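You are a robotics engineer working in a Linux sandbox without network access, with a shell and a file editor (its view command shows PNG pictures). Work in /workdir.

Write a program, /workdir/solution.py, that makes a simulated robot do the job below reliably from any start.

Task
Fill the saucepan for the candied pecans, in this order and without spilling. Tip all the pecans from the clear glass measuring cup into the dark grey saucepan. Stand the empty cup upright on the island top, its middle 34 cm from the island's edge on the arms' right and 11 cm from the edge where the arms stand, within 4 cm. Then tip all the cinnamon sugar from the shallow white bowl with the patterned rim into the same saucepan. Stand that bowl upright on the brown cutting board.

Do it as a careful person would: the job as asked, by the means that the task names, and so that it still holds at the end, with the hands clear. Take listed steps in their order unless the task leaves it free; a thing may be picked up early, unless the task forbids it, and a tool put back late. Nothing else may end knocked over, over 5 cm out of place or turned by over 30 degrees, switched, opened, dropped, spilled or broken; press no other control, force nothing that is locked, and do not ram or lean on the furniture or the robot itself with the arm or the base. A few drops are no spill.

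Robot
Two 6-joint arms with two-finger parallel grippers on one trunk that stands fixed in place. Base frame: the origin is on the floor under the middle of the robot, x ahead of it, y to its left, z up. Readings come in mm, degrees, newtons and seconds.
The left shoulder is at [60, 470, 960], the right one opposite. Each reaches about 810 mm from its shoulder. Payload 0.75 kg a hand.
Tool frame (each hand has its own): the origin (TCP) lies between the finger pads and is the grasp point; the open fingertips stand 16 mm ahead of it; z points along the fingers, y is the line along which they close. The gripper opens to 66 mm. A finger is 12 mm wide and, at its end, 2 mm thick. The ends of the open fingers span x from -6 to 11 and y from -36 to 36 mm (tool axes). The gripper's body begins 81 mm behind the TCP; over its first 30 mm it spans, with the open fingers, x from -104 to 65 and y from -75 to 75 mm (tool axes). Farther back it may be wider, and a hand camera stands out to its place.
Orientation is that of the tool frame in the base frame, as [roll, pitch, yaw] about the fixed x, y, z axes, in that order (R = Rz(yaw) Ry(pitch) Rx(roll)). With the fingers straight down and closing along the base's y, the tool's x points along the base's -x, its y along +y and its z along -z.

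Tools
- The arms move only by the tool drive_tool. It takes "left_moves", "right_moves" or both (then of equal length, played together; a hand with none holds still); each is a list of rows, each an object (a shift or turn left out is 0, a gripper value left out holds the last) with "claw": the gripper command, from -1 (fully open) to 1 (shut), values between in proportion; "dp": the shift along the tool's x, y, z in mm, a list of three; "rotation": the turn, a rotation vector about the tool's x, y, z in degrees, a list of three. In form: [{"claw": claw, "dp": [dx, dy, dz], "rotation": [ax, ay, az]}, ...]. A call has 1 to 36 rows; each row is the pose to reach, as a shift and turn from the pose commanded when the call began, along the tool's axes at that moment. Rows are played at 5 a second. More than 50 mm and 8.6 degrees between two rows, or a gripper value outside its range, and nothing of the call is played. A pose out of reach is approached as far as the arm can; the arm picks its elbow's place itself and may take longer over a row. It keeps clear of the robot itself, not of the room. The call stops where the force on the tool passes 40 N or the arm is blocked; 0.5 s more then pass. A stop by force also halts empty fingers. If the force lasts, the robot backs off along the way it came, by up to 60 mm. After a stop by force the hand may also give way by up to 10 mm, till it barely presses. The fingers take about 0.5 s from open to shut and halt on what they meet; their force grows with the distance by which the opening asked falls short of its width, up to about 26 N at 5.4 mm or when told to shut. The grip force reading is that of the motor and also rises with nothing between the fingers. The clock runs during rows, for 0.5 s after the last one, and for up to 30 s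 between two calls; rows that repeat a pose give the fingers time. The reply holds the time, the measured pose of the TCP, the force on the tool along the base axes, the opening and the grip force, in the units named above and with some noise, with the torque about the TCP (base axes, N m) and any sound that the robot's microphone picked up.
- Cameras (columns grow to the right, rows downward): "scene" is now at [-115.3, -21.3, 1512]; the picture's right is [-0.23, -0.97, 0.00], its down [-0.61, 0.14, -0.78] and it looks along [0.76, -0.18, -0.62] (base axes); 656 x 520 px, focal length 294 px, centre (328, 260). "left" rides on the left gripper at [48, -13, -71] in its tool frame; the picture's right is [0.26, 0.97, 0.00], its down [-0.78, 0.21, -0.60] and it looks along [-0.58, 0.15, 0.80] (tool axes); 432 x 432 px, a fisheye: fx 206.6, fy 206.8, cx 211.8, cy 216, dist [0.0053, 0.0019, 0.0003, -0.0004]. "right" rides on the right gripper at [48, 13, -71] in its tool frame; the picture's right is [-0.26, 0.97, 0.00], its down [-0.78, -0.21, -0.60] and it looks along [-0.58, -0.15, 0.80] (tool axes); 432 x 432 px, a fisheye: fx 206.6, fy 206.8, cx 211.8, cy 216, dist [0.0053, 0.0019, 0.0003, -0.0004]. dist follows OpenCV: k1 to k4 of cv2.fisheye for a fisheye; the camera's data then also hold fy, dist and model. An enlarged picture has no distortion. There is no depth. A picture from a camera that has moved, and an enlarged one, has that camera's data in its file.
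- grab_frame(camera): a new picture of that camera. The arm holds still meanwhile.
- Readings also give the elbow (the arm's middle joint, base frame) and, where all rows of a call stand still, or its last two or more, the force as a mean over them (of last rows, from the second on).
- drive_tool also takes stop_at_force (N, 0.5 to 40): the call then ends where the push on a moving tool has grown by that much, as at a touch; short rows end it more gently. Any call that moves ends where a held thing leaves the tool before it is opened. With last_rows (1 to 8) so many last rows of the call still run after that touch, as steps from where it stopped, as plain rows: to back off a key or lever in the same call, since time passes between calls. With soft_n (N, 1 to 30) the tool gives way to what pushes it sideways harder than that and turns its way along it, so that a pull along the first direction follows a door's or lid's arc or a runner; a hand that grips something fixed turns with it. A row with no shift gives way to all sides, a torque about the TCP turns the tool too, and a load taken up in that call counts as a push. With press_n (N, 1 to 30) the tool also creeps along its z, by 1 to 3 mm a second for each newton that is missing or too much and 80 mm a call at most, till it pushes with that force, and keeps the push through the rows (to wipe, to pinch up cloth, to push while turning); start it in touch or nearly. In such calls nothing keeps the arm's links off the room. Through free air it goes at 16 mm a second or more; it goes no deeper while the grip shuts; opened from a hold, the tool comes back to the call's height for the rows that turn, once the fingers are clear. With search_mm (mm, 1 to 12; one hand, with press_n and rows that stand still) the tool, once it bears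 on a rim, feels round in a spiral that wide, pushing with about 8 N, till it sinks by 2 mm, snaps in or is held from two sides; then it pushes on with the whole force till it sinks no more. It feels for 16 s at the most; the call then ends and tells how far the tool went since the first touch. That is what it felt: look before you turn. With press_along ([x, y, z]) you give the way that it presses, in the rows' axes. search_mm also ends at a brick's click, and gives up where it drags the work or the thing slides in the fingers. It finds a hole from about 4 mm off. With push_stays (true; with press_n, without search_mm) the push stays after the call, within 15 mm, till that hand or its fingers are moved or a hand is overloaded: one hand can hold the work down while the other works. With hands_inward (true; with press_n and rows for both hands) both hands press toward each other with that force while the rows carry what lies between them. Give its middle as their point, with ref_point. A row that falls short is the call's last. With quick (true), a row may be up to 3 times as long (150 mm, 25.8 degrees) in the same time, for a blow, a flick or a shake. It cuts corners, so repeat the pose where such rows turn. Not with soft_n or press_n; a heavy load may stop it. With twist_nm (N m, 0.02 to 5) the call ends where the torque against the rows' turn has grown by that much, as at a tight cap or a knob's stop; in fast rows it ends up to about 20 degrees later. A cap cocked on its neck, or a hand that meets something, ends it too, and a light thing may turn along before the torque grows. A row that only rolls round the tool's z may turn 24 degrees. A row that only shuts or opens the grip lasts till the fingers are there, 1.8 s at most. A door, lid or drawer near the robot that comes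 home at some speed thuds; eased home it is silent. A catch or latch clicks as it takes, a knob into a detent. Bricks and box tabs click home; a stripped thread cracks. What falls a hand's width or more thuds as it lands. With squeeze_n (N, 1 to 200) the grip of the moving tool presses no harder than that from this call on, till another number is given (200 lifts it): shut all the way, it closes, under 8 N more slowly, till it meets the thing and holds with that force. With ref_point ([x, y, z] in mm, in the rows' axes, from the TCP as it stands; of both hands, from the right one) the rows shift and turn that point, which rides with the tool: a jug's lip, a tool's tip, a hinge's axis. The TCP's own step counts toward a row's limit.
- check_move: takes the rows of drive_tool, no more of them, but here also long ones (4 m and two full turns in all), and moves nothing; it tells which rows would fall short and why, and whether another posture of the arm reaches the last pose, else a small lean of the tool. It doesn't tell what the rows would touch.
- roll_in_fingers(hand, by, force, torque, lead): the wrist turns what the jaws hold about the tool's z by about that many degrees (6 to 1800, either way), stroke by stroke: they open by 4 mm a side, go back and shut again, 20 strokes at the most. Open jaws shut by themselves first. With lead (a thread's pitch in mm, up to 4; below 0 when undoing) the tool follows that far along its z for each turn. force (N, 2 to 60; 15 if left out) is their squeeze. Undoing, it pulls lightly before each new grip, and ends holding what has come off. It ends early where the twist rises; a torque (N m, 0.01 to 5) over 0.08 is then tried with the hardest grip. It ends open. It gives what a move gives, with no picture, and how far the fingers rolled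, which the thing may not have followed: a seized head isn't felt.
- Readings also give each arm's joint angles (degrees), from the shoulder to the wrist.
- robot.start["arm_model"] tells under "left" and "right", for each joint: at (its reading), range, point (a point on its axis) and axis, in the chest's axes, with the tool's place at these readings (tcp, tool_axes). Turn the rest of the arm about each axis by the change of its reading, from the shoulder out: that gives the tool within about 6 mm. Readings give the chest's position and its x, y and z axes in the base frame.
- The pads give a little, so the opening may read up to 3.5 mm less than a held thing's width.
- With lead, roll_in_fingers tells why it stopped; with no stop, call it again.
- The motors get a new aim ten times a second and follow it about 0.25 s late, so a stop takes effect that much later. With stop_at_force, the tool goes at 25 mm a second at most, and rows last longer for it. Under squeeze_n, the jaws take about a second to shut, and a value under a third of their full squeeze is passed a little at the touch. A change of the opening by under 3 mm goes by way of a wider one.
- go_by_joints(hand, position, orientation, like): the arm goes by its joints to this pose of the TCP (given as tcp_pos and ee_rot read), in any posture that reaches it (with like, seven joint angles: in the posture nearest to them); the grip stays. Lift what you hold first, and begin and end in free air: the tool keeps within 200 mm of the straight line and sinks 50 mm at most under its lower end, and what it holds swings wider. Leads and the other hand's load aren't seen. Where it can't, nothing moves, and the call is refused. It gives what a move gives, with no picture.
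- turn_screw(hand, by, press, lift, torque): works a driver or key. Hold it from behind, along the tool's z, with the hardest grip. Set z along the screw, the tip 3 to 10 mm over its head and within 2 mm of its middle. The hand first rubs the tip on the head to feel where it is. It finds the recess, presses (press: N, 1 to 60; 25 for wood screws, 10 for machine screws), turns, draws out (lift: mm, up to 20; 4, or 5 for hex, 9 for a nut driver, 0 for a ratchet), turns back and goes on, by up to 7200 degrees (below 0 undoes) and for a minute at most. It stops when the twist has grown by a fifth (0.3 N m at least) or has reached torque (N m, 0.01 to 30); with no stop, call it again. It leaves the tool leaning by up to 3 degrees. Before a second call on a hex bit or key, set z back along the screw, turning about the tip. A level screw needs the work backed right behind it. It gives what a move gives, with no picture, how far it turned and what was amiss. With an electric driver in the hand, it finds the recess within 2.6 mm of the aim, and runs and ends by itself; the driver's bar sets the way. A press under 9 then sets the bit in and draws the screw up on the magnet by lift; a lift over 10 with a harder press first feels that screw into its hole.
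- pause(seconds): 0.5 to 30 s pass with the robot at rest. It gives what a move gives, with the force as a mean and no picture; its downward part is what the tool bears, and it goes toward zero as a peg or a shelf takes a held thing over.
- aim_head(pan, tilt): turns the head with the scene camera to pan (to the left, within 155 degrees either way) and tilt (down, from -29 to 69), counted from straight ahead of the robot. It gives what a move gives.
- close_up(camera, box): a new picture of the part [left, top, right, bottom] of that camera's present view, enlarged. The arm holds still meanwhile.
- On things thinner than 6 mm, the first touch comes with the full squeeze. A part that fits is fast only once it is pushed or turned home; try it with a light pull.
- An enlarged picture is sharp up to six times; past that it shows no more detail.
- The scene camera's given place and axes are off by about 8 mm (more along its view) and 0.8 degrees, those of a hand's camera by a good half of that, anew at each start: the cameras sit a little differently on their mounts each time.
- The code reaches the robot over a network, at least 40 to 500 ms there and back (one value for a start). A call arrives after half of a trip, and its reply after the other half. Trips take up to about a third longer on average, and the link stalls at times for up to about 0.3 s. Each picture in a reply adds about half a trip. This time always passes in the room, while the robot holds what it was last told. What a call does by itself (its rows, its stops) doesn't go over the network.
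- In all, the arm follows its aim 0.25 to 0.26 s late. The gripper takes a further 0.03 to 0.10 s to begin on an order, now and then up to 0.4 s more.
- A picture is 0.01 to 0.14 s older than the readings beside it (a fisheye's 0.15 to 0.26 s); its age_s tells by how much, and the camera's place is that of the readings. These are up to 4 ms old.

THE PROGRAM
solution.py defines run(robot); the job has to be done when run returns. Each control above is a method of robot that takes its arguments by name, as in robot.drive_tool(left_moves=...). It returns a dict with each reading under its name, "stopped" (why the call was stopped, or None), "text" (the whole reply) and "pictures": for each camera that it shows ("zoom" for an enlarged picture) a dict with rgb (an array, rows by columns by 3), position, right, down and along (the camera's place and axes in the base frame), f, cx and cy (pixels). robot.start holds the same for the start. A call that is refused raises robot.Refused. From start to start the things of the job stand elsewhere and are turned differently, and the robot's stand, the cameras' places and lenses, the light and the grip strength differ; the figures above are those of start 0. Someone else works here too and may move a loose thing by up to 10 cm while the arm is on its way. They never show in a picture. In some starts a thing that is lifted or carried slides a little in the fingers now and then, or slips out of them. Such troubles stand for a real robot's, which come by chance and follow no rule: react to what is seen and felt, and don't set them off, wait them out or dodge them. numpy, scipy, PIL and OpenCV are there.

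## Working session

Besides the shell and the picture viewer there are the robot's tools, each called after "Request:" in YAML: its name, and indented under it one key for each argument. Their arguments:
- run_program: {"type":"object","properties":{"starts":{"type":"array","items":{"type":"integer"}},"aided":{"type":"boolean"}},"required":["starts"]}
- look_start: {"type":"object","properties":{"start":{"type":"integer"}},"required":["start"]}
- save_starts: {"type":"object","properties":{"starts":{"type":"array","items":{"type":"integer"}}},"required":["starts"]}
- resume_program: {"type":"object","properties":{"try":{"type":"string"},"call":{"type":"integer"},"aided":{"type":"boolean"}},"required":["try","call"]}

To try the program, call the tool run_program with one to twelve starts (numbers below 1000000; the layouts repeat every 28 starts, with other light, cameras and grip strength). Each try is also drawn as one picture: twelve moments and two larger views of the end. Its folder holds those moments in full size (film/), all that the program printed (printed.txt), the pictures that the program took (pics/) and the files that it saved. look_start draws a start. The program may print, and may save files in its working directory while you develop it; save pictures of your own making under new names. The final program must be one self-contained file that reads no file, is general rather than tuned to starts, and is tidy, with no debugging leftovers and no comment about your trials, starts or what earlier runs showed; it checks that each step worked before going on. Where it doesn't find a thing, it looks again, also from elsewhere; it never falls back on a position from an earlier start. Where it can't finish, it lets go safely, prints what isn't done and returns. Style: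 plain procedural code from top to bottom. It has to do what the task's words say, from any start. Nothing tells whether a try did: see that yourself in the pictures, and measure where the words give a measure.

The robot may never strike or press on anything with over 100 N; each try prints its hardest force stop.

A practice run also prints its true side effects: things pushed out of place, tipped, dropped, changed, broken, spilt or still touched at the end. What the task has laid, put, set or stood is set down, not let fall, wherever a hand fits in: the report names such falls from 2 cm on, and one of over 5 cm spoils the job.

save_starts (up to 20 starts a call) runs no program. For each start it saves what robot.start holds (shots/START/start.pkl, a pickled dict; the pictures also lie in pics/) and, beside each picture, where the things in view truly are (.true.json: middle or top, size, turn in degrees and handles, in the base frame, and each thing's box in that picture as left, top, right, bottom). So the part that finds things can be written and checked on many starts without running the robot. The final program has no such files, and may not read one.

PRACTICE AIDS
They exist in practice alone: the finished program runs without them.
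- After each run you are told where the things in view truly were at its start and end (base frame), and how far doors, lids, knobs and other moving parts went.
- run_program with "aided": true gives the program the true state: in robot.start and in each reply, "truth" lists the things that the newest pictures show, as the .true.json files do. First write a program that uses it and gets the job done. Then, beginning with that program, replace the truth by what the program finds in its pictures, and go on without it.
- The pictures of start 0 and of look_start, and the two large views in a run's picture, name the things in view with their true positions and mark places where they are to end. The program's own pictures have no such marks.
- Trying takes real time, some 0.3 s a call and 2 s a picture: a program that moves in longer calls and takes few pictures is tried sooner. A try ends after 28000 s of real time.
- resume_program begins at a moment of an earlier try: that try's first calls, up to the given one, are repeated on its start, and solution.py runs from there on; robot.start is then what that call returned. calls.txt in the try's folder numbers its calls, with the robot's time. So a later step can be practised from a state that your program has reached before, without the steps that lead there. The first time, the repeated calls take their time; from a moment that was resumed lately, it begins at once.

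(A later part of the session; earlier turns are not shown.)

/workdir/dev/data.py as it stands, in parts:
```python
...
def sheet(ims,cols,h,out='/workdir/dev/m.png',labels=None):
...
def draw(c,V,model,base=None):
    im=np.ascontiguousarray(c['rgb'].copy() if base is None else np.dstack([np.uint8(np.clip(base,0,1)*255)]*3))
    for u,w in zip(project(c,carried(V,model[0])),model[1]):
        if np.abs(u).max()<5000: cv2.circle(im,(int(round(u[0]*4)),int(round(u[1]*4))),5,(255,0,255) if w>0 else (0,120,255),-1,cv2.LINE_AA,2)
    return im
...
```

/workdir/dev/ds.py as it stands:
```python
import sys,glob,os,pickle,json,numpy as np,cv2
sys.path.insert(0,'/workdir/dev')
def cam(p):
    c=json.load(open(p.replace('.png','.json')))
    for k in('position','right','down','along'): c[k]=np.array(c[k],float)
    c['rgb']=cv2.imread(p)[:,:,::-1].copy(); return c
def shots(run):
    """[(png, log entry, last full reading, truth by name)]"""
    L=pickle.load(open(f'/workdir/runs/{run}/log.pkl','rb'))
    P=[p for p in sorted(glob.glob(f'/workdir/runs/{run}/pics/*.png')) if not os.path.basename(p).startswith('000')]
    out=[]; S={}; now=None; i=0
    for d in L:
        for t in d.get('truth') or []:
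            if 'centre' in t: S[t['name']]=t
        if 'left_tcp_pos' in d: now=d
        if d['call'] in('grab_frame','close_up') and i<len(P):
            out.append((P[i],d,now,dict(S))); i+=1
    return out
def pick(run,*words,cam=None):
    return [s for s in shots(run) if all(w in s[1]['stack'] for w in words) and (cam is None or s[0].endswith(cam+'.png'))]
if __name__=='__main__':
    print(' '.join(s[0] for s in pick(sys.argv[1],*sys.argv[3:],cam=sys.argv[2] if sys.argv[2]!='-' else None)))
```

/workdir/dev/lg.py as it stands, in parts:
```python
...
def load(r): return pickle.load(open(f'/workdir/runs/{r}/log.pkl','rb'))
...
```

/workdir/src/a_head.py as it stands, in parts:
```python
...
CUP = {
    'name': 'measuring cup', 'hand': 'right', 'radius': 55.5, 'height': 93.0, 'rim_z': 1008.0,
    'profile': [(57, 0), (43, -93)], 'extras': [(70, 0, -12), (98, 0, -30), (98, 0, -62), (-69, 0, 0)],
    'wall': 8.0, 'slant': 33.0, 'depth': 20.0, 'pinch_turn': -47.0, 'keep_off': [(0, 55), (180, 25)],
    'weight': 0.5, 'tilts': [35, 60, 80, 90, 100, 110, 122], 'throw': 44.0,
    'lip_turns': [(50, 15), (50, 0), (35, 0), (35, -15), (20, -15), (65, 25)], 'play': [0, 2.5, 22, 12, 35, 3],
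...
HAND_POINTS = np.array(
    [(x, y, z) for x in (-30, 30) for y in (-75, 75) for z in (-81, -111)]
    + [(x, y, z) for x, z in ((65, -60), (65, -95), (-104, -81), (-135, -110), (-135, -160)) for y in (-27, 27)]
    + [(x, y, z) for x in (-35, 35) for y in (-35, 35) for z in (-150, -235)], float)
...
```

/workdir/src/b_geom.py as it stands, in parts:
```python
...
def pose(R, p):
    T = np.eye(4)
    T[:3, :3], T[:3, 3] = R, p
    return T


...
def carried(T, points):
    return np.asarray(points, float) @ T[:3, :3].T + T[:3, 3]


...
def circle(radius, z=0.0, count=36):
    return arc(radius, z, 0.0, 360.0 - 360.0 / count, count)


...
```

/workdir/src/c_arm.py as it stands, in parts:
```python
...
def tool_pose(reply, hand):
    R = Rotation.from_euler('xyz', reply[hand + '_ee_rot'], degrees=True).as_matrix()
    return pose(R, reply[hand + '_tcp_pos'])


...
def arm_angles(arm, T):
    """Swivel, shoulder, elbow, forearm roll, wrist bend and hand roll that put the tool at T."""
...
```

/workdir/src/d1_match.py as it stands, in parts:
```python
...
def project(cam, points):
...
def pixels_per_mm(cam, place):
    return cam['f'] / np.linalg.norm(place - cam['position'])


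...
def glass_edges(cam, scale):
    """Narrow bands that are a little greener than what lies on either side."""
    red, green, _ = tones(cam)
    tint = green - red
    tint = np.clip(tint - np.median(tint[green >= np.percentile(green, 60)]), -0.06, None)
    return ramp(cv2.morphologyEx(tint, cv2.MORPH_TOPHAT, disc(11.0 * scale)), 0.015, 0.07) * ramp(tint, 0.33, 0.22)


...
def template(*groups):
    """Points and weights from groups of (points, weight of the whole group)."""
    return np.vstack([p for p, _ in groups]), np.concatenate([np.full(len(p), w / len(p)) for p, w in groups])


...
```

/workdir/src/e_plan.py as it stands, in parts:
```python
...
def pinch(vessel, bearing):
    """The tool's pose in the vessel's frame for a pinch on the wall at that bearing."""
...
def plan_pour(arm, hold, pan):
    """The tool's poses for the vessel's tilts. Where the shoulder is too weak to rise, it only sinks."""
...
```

View /workdir/dev/m.png

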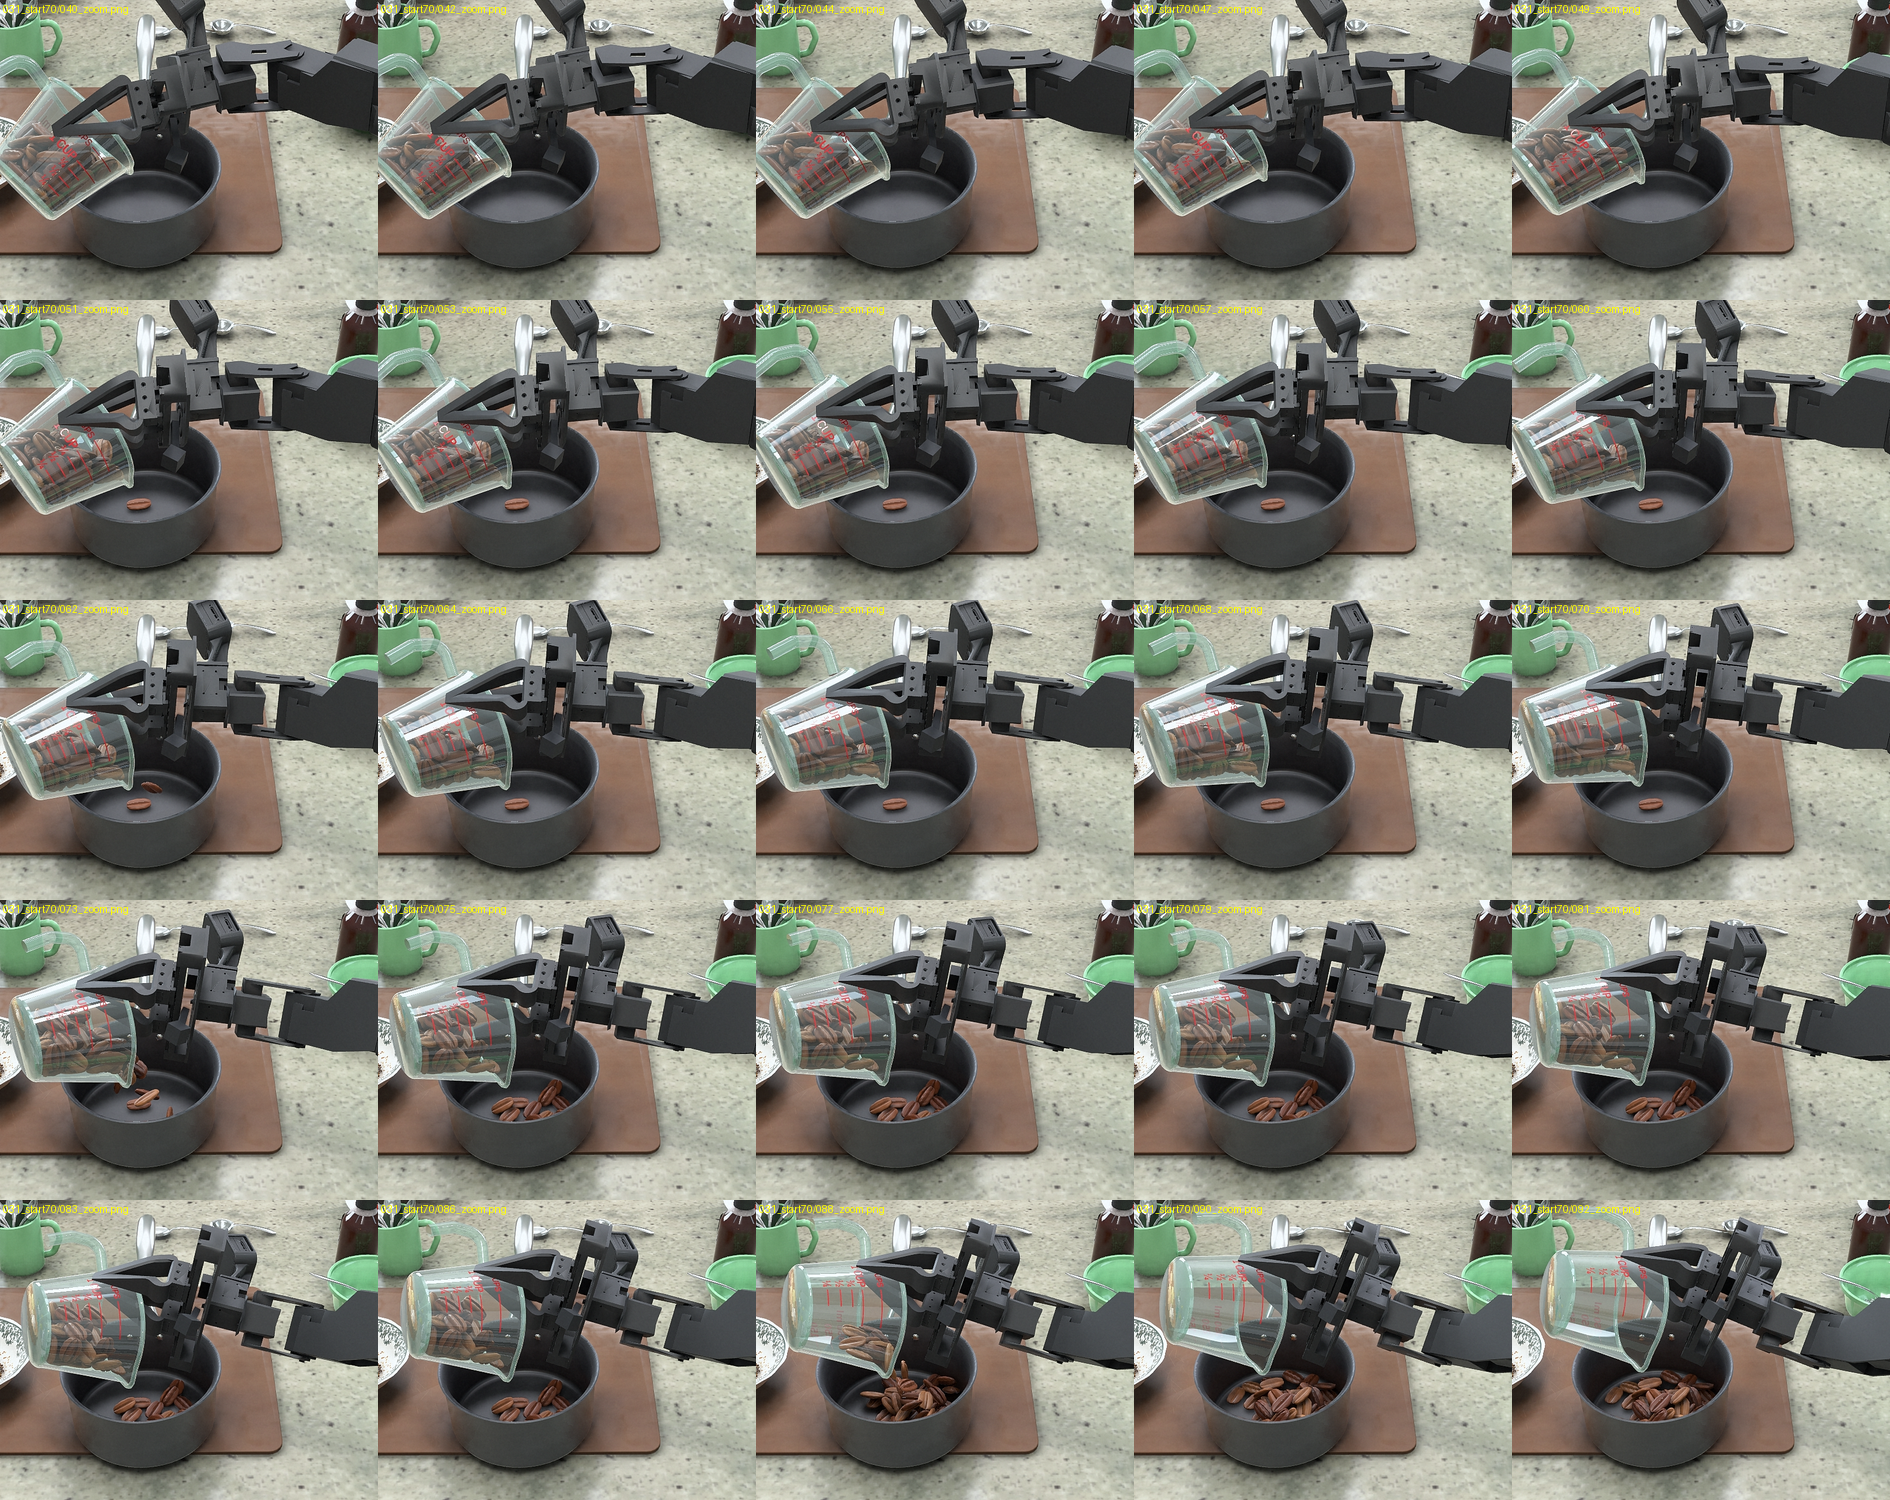

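```bash
cd /workdir
cat > dev/perr.py <<'E'
import sys,os
args=sys.argv[1:]; sys.argv=['x']
exec(open('/workdir/dev/lg.py').read().split("if __name__")[0])
rows=[]
for r in sorted([os.path.basename(p) for a in args for p in glob.glob(f'/workdir/runs/{a}_*')],key=lambda r:int(r.split('start')[1])):
    L=load(r); S={}; out=[]; on=False; pan=None
    for d in L:
        for t in d.get('truth') or []:
            if 'centre' in t: S[t['name']]=t
        for f in d.get('fits',[]):
            if f['evidence']=='dark_grey' and 'find' in f['stack']: pan=f['V'][:3,3]
        if 'pan_has_moved' in d['stack']: on=d['arm']['hand']=='right'; seq=[] if on else seq
        if on and d['call']=='drive_tool':
            c=S['glass measuring cup']; tp=np.array([*S['saucepan']['centre'][:2],1006])-[88.5,0,0]; G=np.linalg.inv(d['arm']['hold']['grip'])
            Vg=d['arm']['goal']@G; Vh=tool_pose(d,'right')@G; tl=lambda V:np.degrees(np.arccos(V[2,2]))
            seq.append((np.array(c['centre'])-tp-(carried(Vg,[18.5,0,-46.5])-pan),c['tilt']-tl(Vg),np.array(c['centre'])-tp-(carried(Vh,[18.5,0,-46.5])-pan),c['tilt']-tl(Vh),c['tilt']))
        if on and d['call']=='pause': on=False; keep=seq
    a,b=keep[0],keep[-1]; rows.append(np.r_[a[0],a[1],a[2],a[3],b[0],b[1],b[2],b[3]])
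    print(r,'80: vs plan',a[0].round(),round(a[1]),'vs read',a[2].round(),round(a[3]),'| end: vs plan',b[0].round(),round(b[1]),'vs read',b[2].round(),round(b[3]),b[4])
rows=np.array(rows); print(rows.mean(0).round(1)); print(rows.std(0).round(1))
E
python3 dev/perr.py 020 021 025 030
```

```text
020_start0 80: vs plan [ 0.  1. -4.] -7 vs read [-2.  1.  7.] -7 | end: vs plan [ 2. -4. -0.] -8 vs read [-2. -1.  2.] -8 112
021_start1 80: vs plan [-6. -5. -2.] -1 vs read [-8. -5.  3.] -1 | end: vs plan [ 0. -8.  1.] -8 vs read [-3. -5.  1.] -7 114
021_start2 80: vs plan [ 0. -8.  1.] -1 vs read [-3. -8. 10.] -1 | end: vs plan [  7. -16.   2.] -9 vs read [  2. -14.   3.] -8 111
021_start3 80: vs plan [-4. -6. 13.] 3 vs read [-5. -6. 11.] 3 | end: vs plan [  7. -13.  11.] -4 vs read [  3. -11.   4.] -4 117
021_start4 80: vs plan [-0. -0.  0.] -10 vs read [-0. -1.  3.] -10 | end: vs plan [ 0. -3. -3.] -16 vs read [-2. -2. -6.] -16 107
021_start5 80: vs plan [ 0. -4. 12.] -5 vs read [-1. -3.  9.] -5 | end: vs plan [  9. -10.   6.] -8 vs read [ 3. -7.  4.] -7 113
021_start6 80: vs plan [ -1. -14.   1.] -2 vs read [ -5. -15.   4.] -2 | end: vs plan [ -1. -18.  -8.] -5 vs read [ -7. -16.  -8.] -5 116
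021_start9 80: vs plan [ 14. -18.  19.] 4 vs read [ 13. -18.  23.] 4 | end: vs plan [ 30. -33.  13.] -1 vs read [ 26. -31.  15.] -1 118
021_start10 80: vs plan [-17.  -1.  -4.] -2 vs read [-18.   0.  -5.] -2 | end: vs plan [-16.   0. -10.] -9 vs read [-20.   2. -11.] -8 113Traceback (most recent call last):
  File "/workdir/dev/perr.py", line 14, in <module>
    c=S['glass measuring cup']; tp=np.array([*S['saucepan']['centre'][:2],1006])-[88.5,0,0]; G=np.linalg.inv(d['arm']['hold']['grip'])
                                                                                                             ~~~~~~~~~~~~~~~~^^^^^^^^
TypeError: 'NoneType' object is not subscriptable
```

```bash
cd /workdir; python3 - <<'E'
exec(''.join(open(f'/workdir/src/{f}.py').read() for f in ('a_head','b_geom','c_arm','e_plan')))
np.set_printoptions(suppress=True,linewidth=200)
v=CUP; arm={'shoulder':np.array([60,-470,960.]),'links':[305.8,300,199.7]}
for sh in ((0,0),(50,50),(0,-100)):
    pan=np.array([460+sh[0],47+sh[1],1006.]); b=-60
    hold={'vessel':v,'bearing':b,'grip':pinch(v,b)}
    plan=plan_pour(arm,hold,pan)
    for T,t in list(zip(plan,v['tilts']))[4:]:
        V=T@np.linalg.inv(hold['grip']); rim=carried(V,circle(v['radius'],count=90)); lip=rim[rim[:,2].argmin()]
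        P=carried(T,HAND_POINTS)-pan; k=np.argsort(P[:,2])[:5]
        print(sh,t,'lip',(lip-pan).round(),'q',arm_angles(arm,T).round(),' '.join('%s r%.0f z%.0f'%(HAND_POINTS[i].astype(int).tolist(),np.hypot(*P[i,:2]),P[i,2]) for i in k))
E
```

```text
(0, 0) 100 lip [-22.  38.  27.] q [ 45.  47.  60. 115.  43. -34.] [30, -75, -111] r83 z46 [30, -75, -81] r62 z49 [-30, -75, -111] r68 z53 [-30, -75, -81] r39 z57 [35, -35, -235] r203 z69
(0, 0) 110 lip [-17.  41.  25.] q [ 45.  47.  62. 125.  42. -30.] [-30, -75, -111] r73 z38 [-30, -75, -81] r44 z43 [30, -75, -111] r88 z45 [30, -75, -81] r66 z50 [-35, -35, -235] r202 z55
(0, 0) 122 lip [-15.  41.  42.] q [ 44.  47.  67. 140.  50. -37.] [-35, -35, -235] r203 z24 [-30, -75, -111] r73 z31 [-135, -27, -160] r178 z35 [35, -35, -235] r211 z40 [-30, -75, -81] r45 z41
(50, 50) 100 lip [-28.  28.  25.] q [ 48.  37.  47. 131.  36. -57.] [30, -75, -111] r93 z29 [35, -35, -235] r217 z35 [30, -75, -81] r71 z36 [-30, -75, -111] r80 z46 [-30, -75, -81] r51 z53
(50, 50) 110 lip [-20.  35.  27.] q [ 48.  35.  47. 142.  37. -56.] [35, -35, -235] r213 z26 [30, -75, -111] r90 z27 [-35, -35, -235] r207 z32 [-30, -75, -111] r77 z32 [30, -75, -81] r68 z36
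(50, 50) 122 lip [-17.  38.  64.] q [ 48.  35.  47. 155.  43. -59.] [-35, -35, -235] r201 z24 [35, -35, -235] r207 z27 [-30, -75, -111] r73 z46 [30, -75, -111] r86 z49 [-30, -75, -81] r47 z60
(0, -100) 100 lip [-31.  32.  26.] q [ 33.  54.  72. 105.  69. -29.] [30, -75, -111] r83 z44 [30, -75, -81] r62 z48 [-30, -75, -111] r68 z52 [-30, -75, -81] r39 z55 [35, -35, -235] r203 z67
(0, -100) 110 lip [-26.  36.  25.] q [ 32.  53.  73. 111.  67. -20.] [-30, -75, -111] r73 z38 [-30, -75, -81] r44 z43 [30, -75, -111] r88 z45 [30, -75, -81] r66 z50 [-35, -35, -235] r202 z55
(0, -100) 122 lip [-25.  36.  42.] q [ 30.  52.  76. 122.  72. -21.] [-35, -35, -235] r203 z24 [-30, -75, -111] r73 z31 [-135, -27, -160] r178 z35 [35, -35, -235] r211 z40 [-30, -75, -81] r45 z41
```

```bash
cd /workdir; sed -i "s/if on and d\['call'\]=='drive_tool':/if on and d['call']=='drive_tool' and d['arm']['hold']:/" dev/perr.py; python3 dev/perr.py 020 021 025 030 | tail -21
```

```text
020_start17 80: vs plan [-12.   2.   3.] 0 vs read [-14.   3.   6.] 0 | end: vs plan [-6. -0.  8.] -1 vs read [-10.   1.   5.] -1 118
021_start20 80: vs plan [  9. -22.  15.] 2 vs read [  8. -21.  16.] 2 | end: vs plan [ 17. -35.   8.] -6 vs read [ 14. -31.   3.] -6 117
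021_start30 80: vs plan [-4.  4. 15.] 1 vs read [-5.  3. 10.] 1 | end: vs plan [ 7. -2.  8.] -5 vs read [ 3. -3.  4.] -6 113
021_start31 80: vs plan [-1.  4. 12.] 3 vs read [-3.  4. 14.] 3 | end: vs plan [11. -1. 12.] 3 vs read [ 6. -0. 13.] 3 120
025_start31 80: vs plan [-2.  4. 11.] 3 vs read [-3.  4. 13.] 3 | end: vs plan [ 9. -2.  7.] 3 vs read [ 5. -1. 11.] 4 119
021_start45 80: vs plan [-10.  -1.   3.] -2 vs read [-13.   1.   6.] -2 | end: vs plan [-5. -4.  9.] -3 vs read [-9. -2.  5.] -2 118
025_start48 80: vs plan [  5. -17.  20.] 4 vs read [  3. -18.  19.] 4 | end: vs plan [ 15. -30.  17.] -4 vs read [ 12. -28.   9.] -4 118
030_start60 80: vs plan [-2. -1.  6.] -3 vs read [-2. -2.  3.] -3 | end: vs plan [ 7. -4. -2.] -10 vs read [ 3. -4. -2.] -10 112
030_start63 80: vs plan [-2. -1. -1.] -3 vs read [-7. -1. 10.] -3 | end: vs plan [11. -6.  3.] -8 vs read [ 4. -6. 12.] -8 114
030_start64 80: vs plan [ 5. -3.  3.] 3 vs read [ 4. -3. 10.] 3 | end: vs plan [14. -9.  7.] -3 vs read [10. -8.  6.] -3 119
030_start66 80: vs plan [-19.   8.  -4.] -1 vs read [-21.   8.  -4.] -1 | end: vs plan [-21.  11.  -7.] -3 vs read [-23.  11.  -7.] -2 116
030_start67 80: vs plan [  9. -10.   2.] 2 vs read [  6. -11.  14.] 3 | end: vs plan [ 18. -19.   7.] -6 vs read [ 14. -17.   8.] -5 115
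030_start68 80: vs plan [-18.  12.  -2.] 0 vs read [-18.  12.  -1.] 0 | end: vs plan [-15.  11.  -4.] -6 vs read [-18.  12.  -5.] -6 113
030_start69 80: vs plan [ 4. -4. -0.] 0 vs read [ 2. -4.  2.] 0 | end: vs plan [ 8. -7. -1.] -6 vs read [ 4. -6. -3.] -6 114
030_start70 80: vs plan [-10.  -1.  -1.] 0 vs read [-12.  -1.   5.] 0 | end: vs plan [-3. -6. -2.] -5 vs read [-7. -4.  2.] -5 114
030_start71 80: vs plan [-0. -7.  9.] -1 vs read [-1. -6.  7.] -1 | end: vs plan [  4. -11.   1.] -4 vs read [ -0. -10.   1.] -3 118
030_start73 80: vs plan [-10.  -7.   8.] -4 vs read [-11.  -7.   4.] -4 | end: vs plan [-7. -8.  2.] -6 vs read [-10.  -7.   1.] -5 115
030_start74 80: vs plan [-4.  1.  4.] -6 vs read [-5.  0.  5.] -5 | end: vs plan [-1. -0.  6.] -7 vs read [-4. -1.  4.] -6 117
030_start76 80: vs plan [  8. -19.  17.] 3 vs read [  7. -19.  18.] 3 | end: vs plan [ 17. -31.  15.] 0 vs read [ 13. -29.  10.] 0 121
[-2.4 -4.   5.6 -0.7 -4.  -4.1  7.9 -0.6  4.2 -9.3  3.6 -5.1  0.2 -7.8  3.  -4.8]
[ 8.1  8.1  7.4  3.4  8.1  8.1  6.5  3.4 11.1 11.5  6.9  3.8 10.9 11.   6.4  3.8]
```

```bash
cd /workdir; cat dev/data.py | head -50; python3 - <<'E'
import sys,os
sys.argv=['x']
exec(open('/workdir/dev/lg.py').read().split("if __name__")[0])
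fs=[]
for r in ['030_start60','030_start66','030_start70','030_start76']:
    L=load(r); P=sorted(glob.glob(f'/workdir/runs/{r}/pics/*.png'))
    import json
    for h in ('right','left'):
        ds_=[d for d in L if d['call']=='grab_frame' and d['args'].get('camera')==h and 'tip_out' in d['stack']]
        print(r,h,[d['n'] for d in ds_],[d['pics'] for d in ds_])
print([os.path.basename(p) for p in P][20:50])
E
```

```text
"""all pictures of aided runs with what was true"""
import sys,glob,os,pickle; sys.path.insert(0,'/workdir/dev')
import ds,numpy as np
for f in ('a_head','b_geom','c_arm','e_plan'): exec(open(f'/workdir/src/{f}.py').read())
np.set_printoptions(suppress=True,linewidth=220,precision=2)
RUNS=[os.path.basename(p) for k in('013','014','015','018','019') for p in sorted(glob.glob(f'/workdir/runs/{k}_*'))]
NM={'measuring cup':'glass measuring cup','bowl':'patterned bowl'}
def true_pose(S,v):
    t=S[NM[v['name']]]
    if v is CUP or v['name']=='measuring cup': return pose(turn(UP,t['yaw']+180),np.array([*t['centre'][:2],1008.])+18*heading(t['yaw']))
    return pose(np.eye(3),[*t['centre'][:2],t['foot_top_z'][0]+49])
def true_pan(S):
    t=S['saucepan']; return np.array([*t['centre'][:2],1006.])-88.5*heading(t['yaw'])
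_C={}
def shots(r):
    if r not in _C: _C[r]=ds.shots(r)
    return _C[r]
def pick(words,cam=None,hand=None,runs=None,no=()):
    return [s for r in runs or RUNS for s in shots(r) if all(w in s[1]['stack'] for w in words) and not any(w in s[1]['stack'] for w in no) and (cam is None or s[0].endswith(cam+'.png')) and (hand is None or s[1].get('arm',{}).get('hand')==hand)]
def name(s): return '/'.join(s[0].split('/')[-3::2])[:-4]
def sheet(ims,cols,h,out='/workdir/dev/m.png',labels=None):
    import cv2
    ims=[cv2.resize(i if i.ndim==3 else np.dstack([i]*3),(int(i.shape[1]*h/i.shape[0]),h),interpolation=cv2.INTER_AREA) for i in ims]
    w=max(i.shape[1] for i in ims); W=np.zeros((h*((len(ims)+cols-1)//cols),w*cols,3),np.uint8)
    for k,i in enumerate(ims):
        i=np.ascontiguousarray(i)
        if labels: cv2.putText(i,labels[k],(2,11),0,0.36,(0,0,0),3); cv2.putText(i,labels[k],(2,11),0,0.36,(255,255,0),1)
        W[k//cols*h:k//cols*h+h,k%cols*w:k%cols*w+i.shape[1]]=i
    cv2.imwrite(out,W[:,:,::-1])
for f in sorted(glob.glob('/workdir/src/d*.py')): exec(open(f).read())
def draw(c,V,model,base=None):
    im=np.ascontiguousarray(c['rgb'].copy() if base is None else np.dstack([np.uint8(np.clip(base,0,1)*255)]*3))
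    for u,w in zip(project(c,carried(V,model[0])),model[1]):
        if np.abs(u).max()<5000: cv2.circle(im,(int(round(u[0]*4)),int(round(u[1]*4))),5,(255,0,255) if w>0 else (0,120,255),-1,cv2.LINE_AA,2)
    return im
def tilt_of(V): return np.degrees(np.arccos(np.clip(V[2,2],-1,1)))
MO=pickle.load(open('/workdir/dev/mounts.pkl','rb'))
def hcam(s):
    c=ds.cam(s[0]); hand=s[1]['arm']['hand']; r=s[0].split('/')[-3]
    if (r,hand) in MO: c['position']=c['position']+tool_pose(s[2],hand)[:3,:3]@MO[r,hand]
    return c
030_start60 right [25, 27] [['right'], ['right']]
030_start60 left [78, 80] [['left'], ['left']]
030_start66 right [25, 27] [['right'], ['right']]
030_start66 left [76, 78] [['left'], ['left']]
030_start70 right [25, 27] [['right'], ['right']]
030_start70 left [77, 79] [['left'], ['left']]
030_start76 right [25, 27] [['right'], ['right']]
030_start76 left [77, 79] [['left'], ['left']]
['050_right.png', '066_scene.png', '067_zoom.png', '068_scene.png', '069_zoom.png', '071_left.png', '074_left.png', '080_left.png', '082_left.png', '085_left.png', '087_left.png', '089_left.png', '090_zoom.png', '093_left.png', '095_left.png', '096_zoom.png', '105_zoom.png', '112_left.png', '113_left.png', '127_scene.png', '128_zoom.png', '132_right.png', '137_left.png']
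```

```bash
cd /workdir; cat dev/ds.py; cat > dev/t20.py <<'E'
from data import *
R=[os.path.basename(p) for k in('020','021','025','030') for p in sorted(glob.glob(f'/workdir/runs/{k}_*'))]
def shots2(r):
    """(file, log entry, last reading, truth so far, pan estimate) of every picture"""
    L=pickle.load(open(f'/workdir/runs/{r}/log.pkl','rb')); P=sorted(glob.glob(f'/workdir/runs/{r}/pics/*.png')); out=[]; S={}; pan=None
    by={k:[p for p in P if p.endswith(k+'.png') and not os.path.basename(p).startswith('000')] for k in('left','right','scene','zoom')}
    for d in L:
        for t in d.get('truth') or []:
            if 'centre' in t: S[t['name']]=t
        if 'left_tcp_pos' in d: now=d
        for f in d.get('fits',[]):
            if f['evidence']=='dark_grey' and 'find' in f['stack']: pan=f['V'][:3,3]
        if d['call'] in('grab_frame','close_up'): out.append((by[d['pics'][0]].pop(0),d,now,dict(S),pan))
    return out
def hc(s):
    c=ds.cam(s[0]); c['position']=s[1]['fits'][0]['position']; return c
if __name__=='__main__':
    ims=[]
    for r in ['030_start60','030_start66','030_start76']:
        for s in shots2(r):
            if 'tip_out' in s[1]['stack'] and 'measure_grip' in s[1]['stack']:
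                c=hc(s); ims.append(draw(c,pose(np.eye(3),s[4]),(circle(91.,count=48),np.ones(48))))
    sheet(ims,4,432)
E
cd dev && python3 t20.py
```

```text
import sys,glob,os,pickle,json,numpy as np,cv2
sys.path.insert(0,'/workdir/dev')
def cam(p):
    c=json.load(open(p.replace('.png','.json')))
    for k in('position','right','down','along'): c[k]=np.array(c[k],float)
    c['rgb']=cv2.imread(p)[:,:,::-1].copy(); return c
def shots(run):
    """[(png, log entry, last full reading, truth by name)]"""
    L=pickle.load(open(f'/workdir/runs/{run}/log.pkl','rb'))
    P=[p for p in sorted(glob.glob(f'/workdir/runs/{run}/pics/*.png')) if not os.path.basename(p).startswith('000')]
    out=[]; S={}; now=None; i=0
    for d in L:
        for t in d.get('truth') or []:
            if 'centre' in t: S[t['name']]=t
        if 'left_tcp_pos' in d: now=d
        if d['call'] in('grab_frame','close_up') and i<len(P):
            out.append((P[i],d,now,dict(S))); i+=1
    return out
def pick(run,*words,cam=None):
    return [s for s in shots(run) if all(w in s[1]['stack'] for w in words) and (cam is None or s[0].endswith(cam+'.png'))]
if __name__=='__main__':
    print(' '.join(s[0] for s in pick(sys.argv[1],*sys.argv[3:],cam=sys.argv[2] if sys.argv[2]!='-' else None)))
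```

View /workdir/dev/m.png

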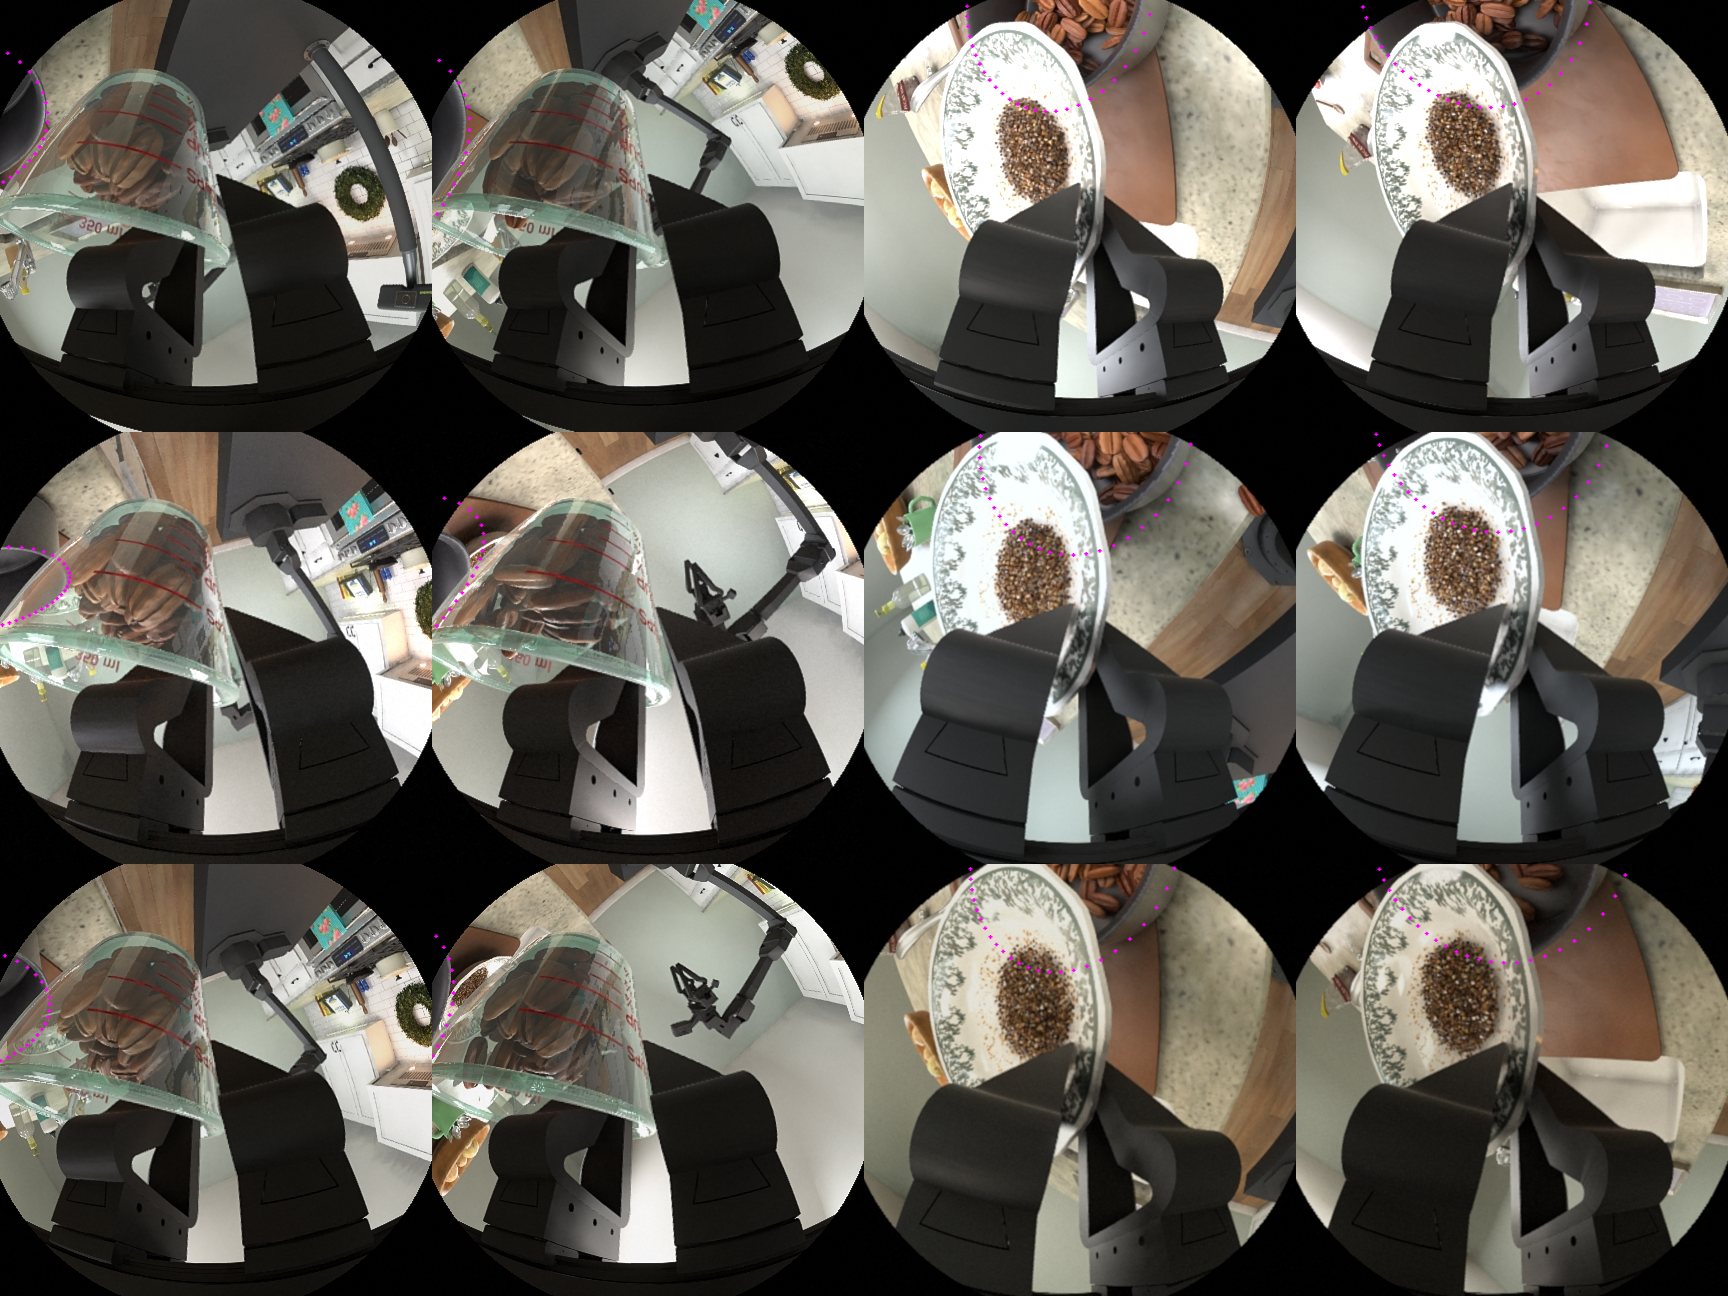

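```bash
cd /workdir; cd dev; cat > t21.py <<'E'
from t20 import *
def held(s): return tool_pose(s[2],s[1]['arm']['hand'])@np.linalg.inv(s[1]['arm']['hold']['grip'])
def cases(hand='right',word='pan_has_moved'):
    out=[]
    for r in R:
        S=shots2(r); k=[i for i,s in enumerate(S) if 'pan_has_moved' in s[1]['stack'] and s[1]['arm']['hand']==hand][-1]
        s=S[k+(word!='pan_has_moved')]; c=ds.cam(s[0]); c['position']=S[k][1]['fits'][0]['position']; out.append((r,s,c))
    return out
if __name__=='__main__':
    ims=[]
    for w in ('pan_has_moved','end'):
      for r,s,c in cases(word=w)[::7]:
        V=held(s); sc=pixels_per_mm(c,V[:3,3]); m=template((circle(55.,-2.5,40),1),(circle(41.,-89,30),1))
        u=project(c,carried(V,[0,0,-46])).astype(int); h=int(125*sc); crop=lambda im:np.pad(im,((h,h),(h,h),(0,0)))[u[1]:u[1]+2*h,u[0]:u[0]+2*h]
        ims+=[crop(draw(c,V,m)),crop(np.dstack([np.uint8(255*glass_edges(c,sc))]*3))]
    sheet(ims,4,360)
E
python3 t21.py
```

```text
(no output)
```

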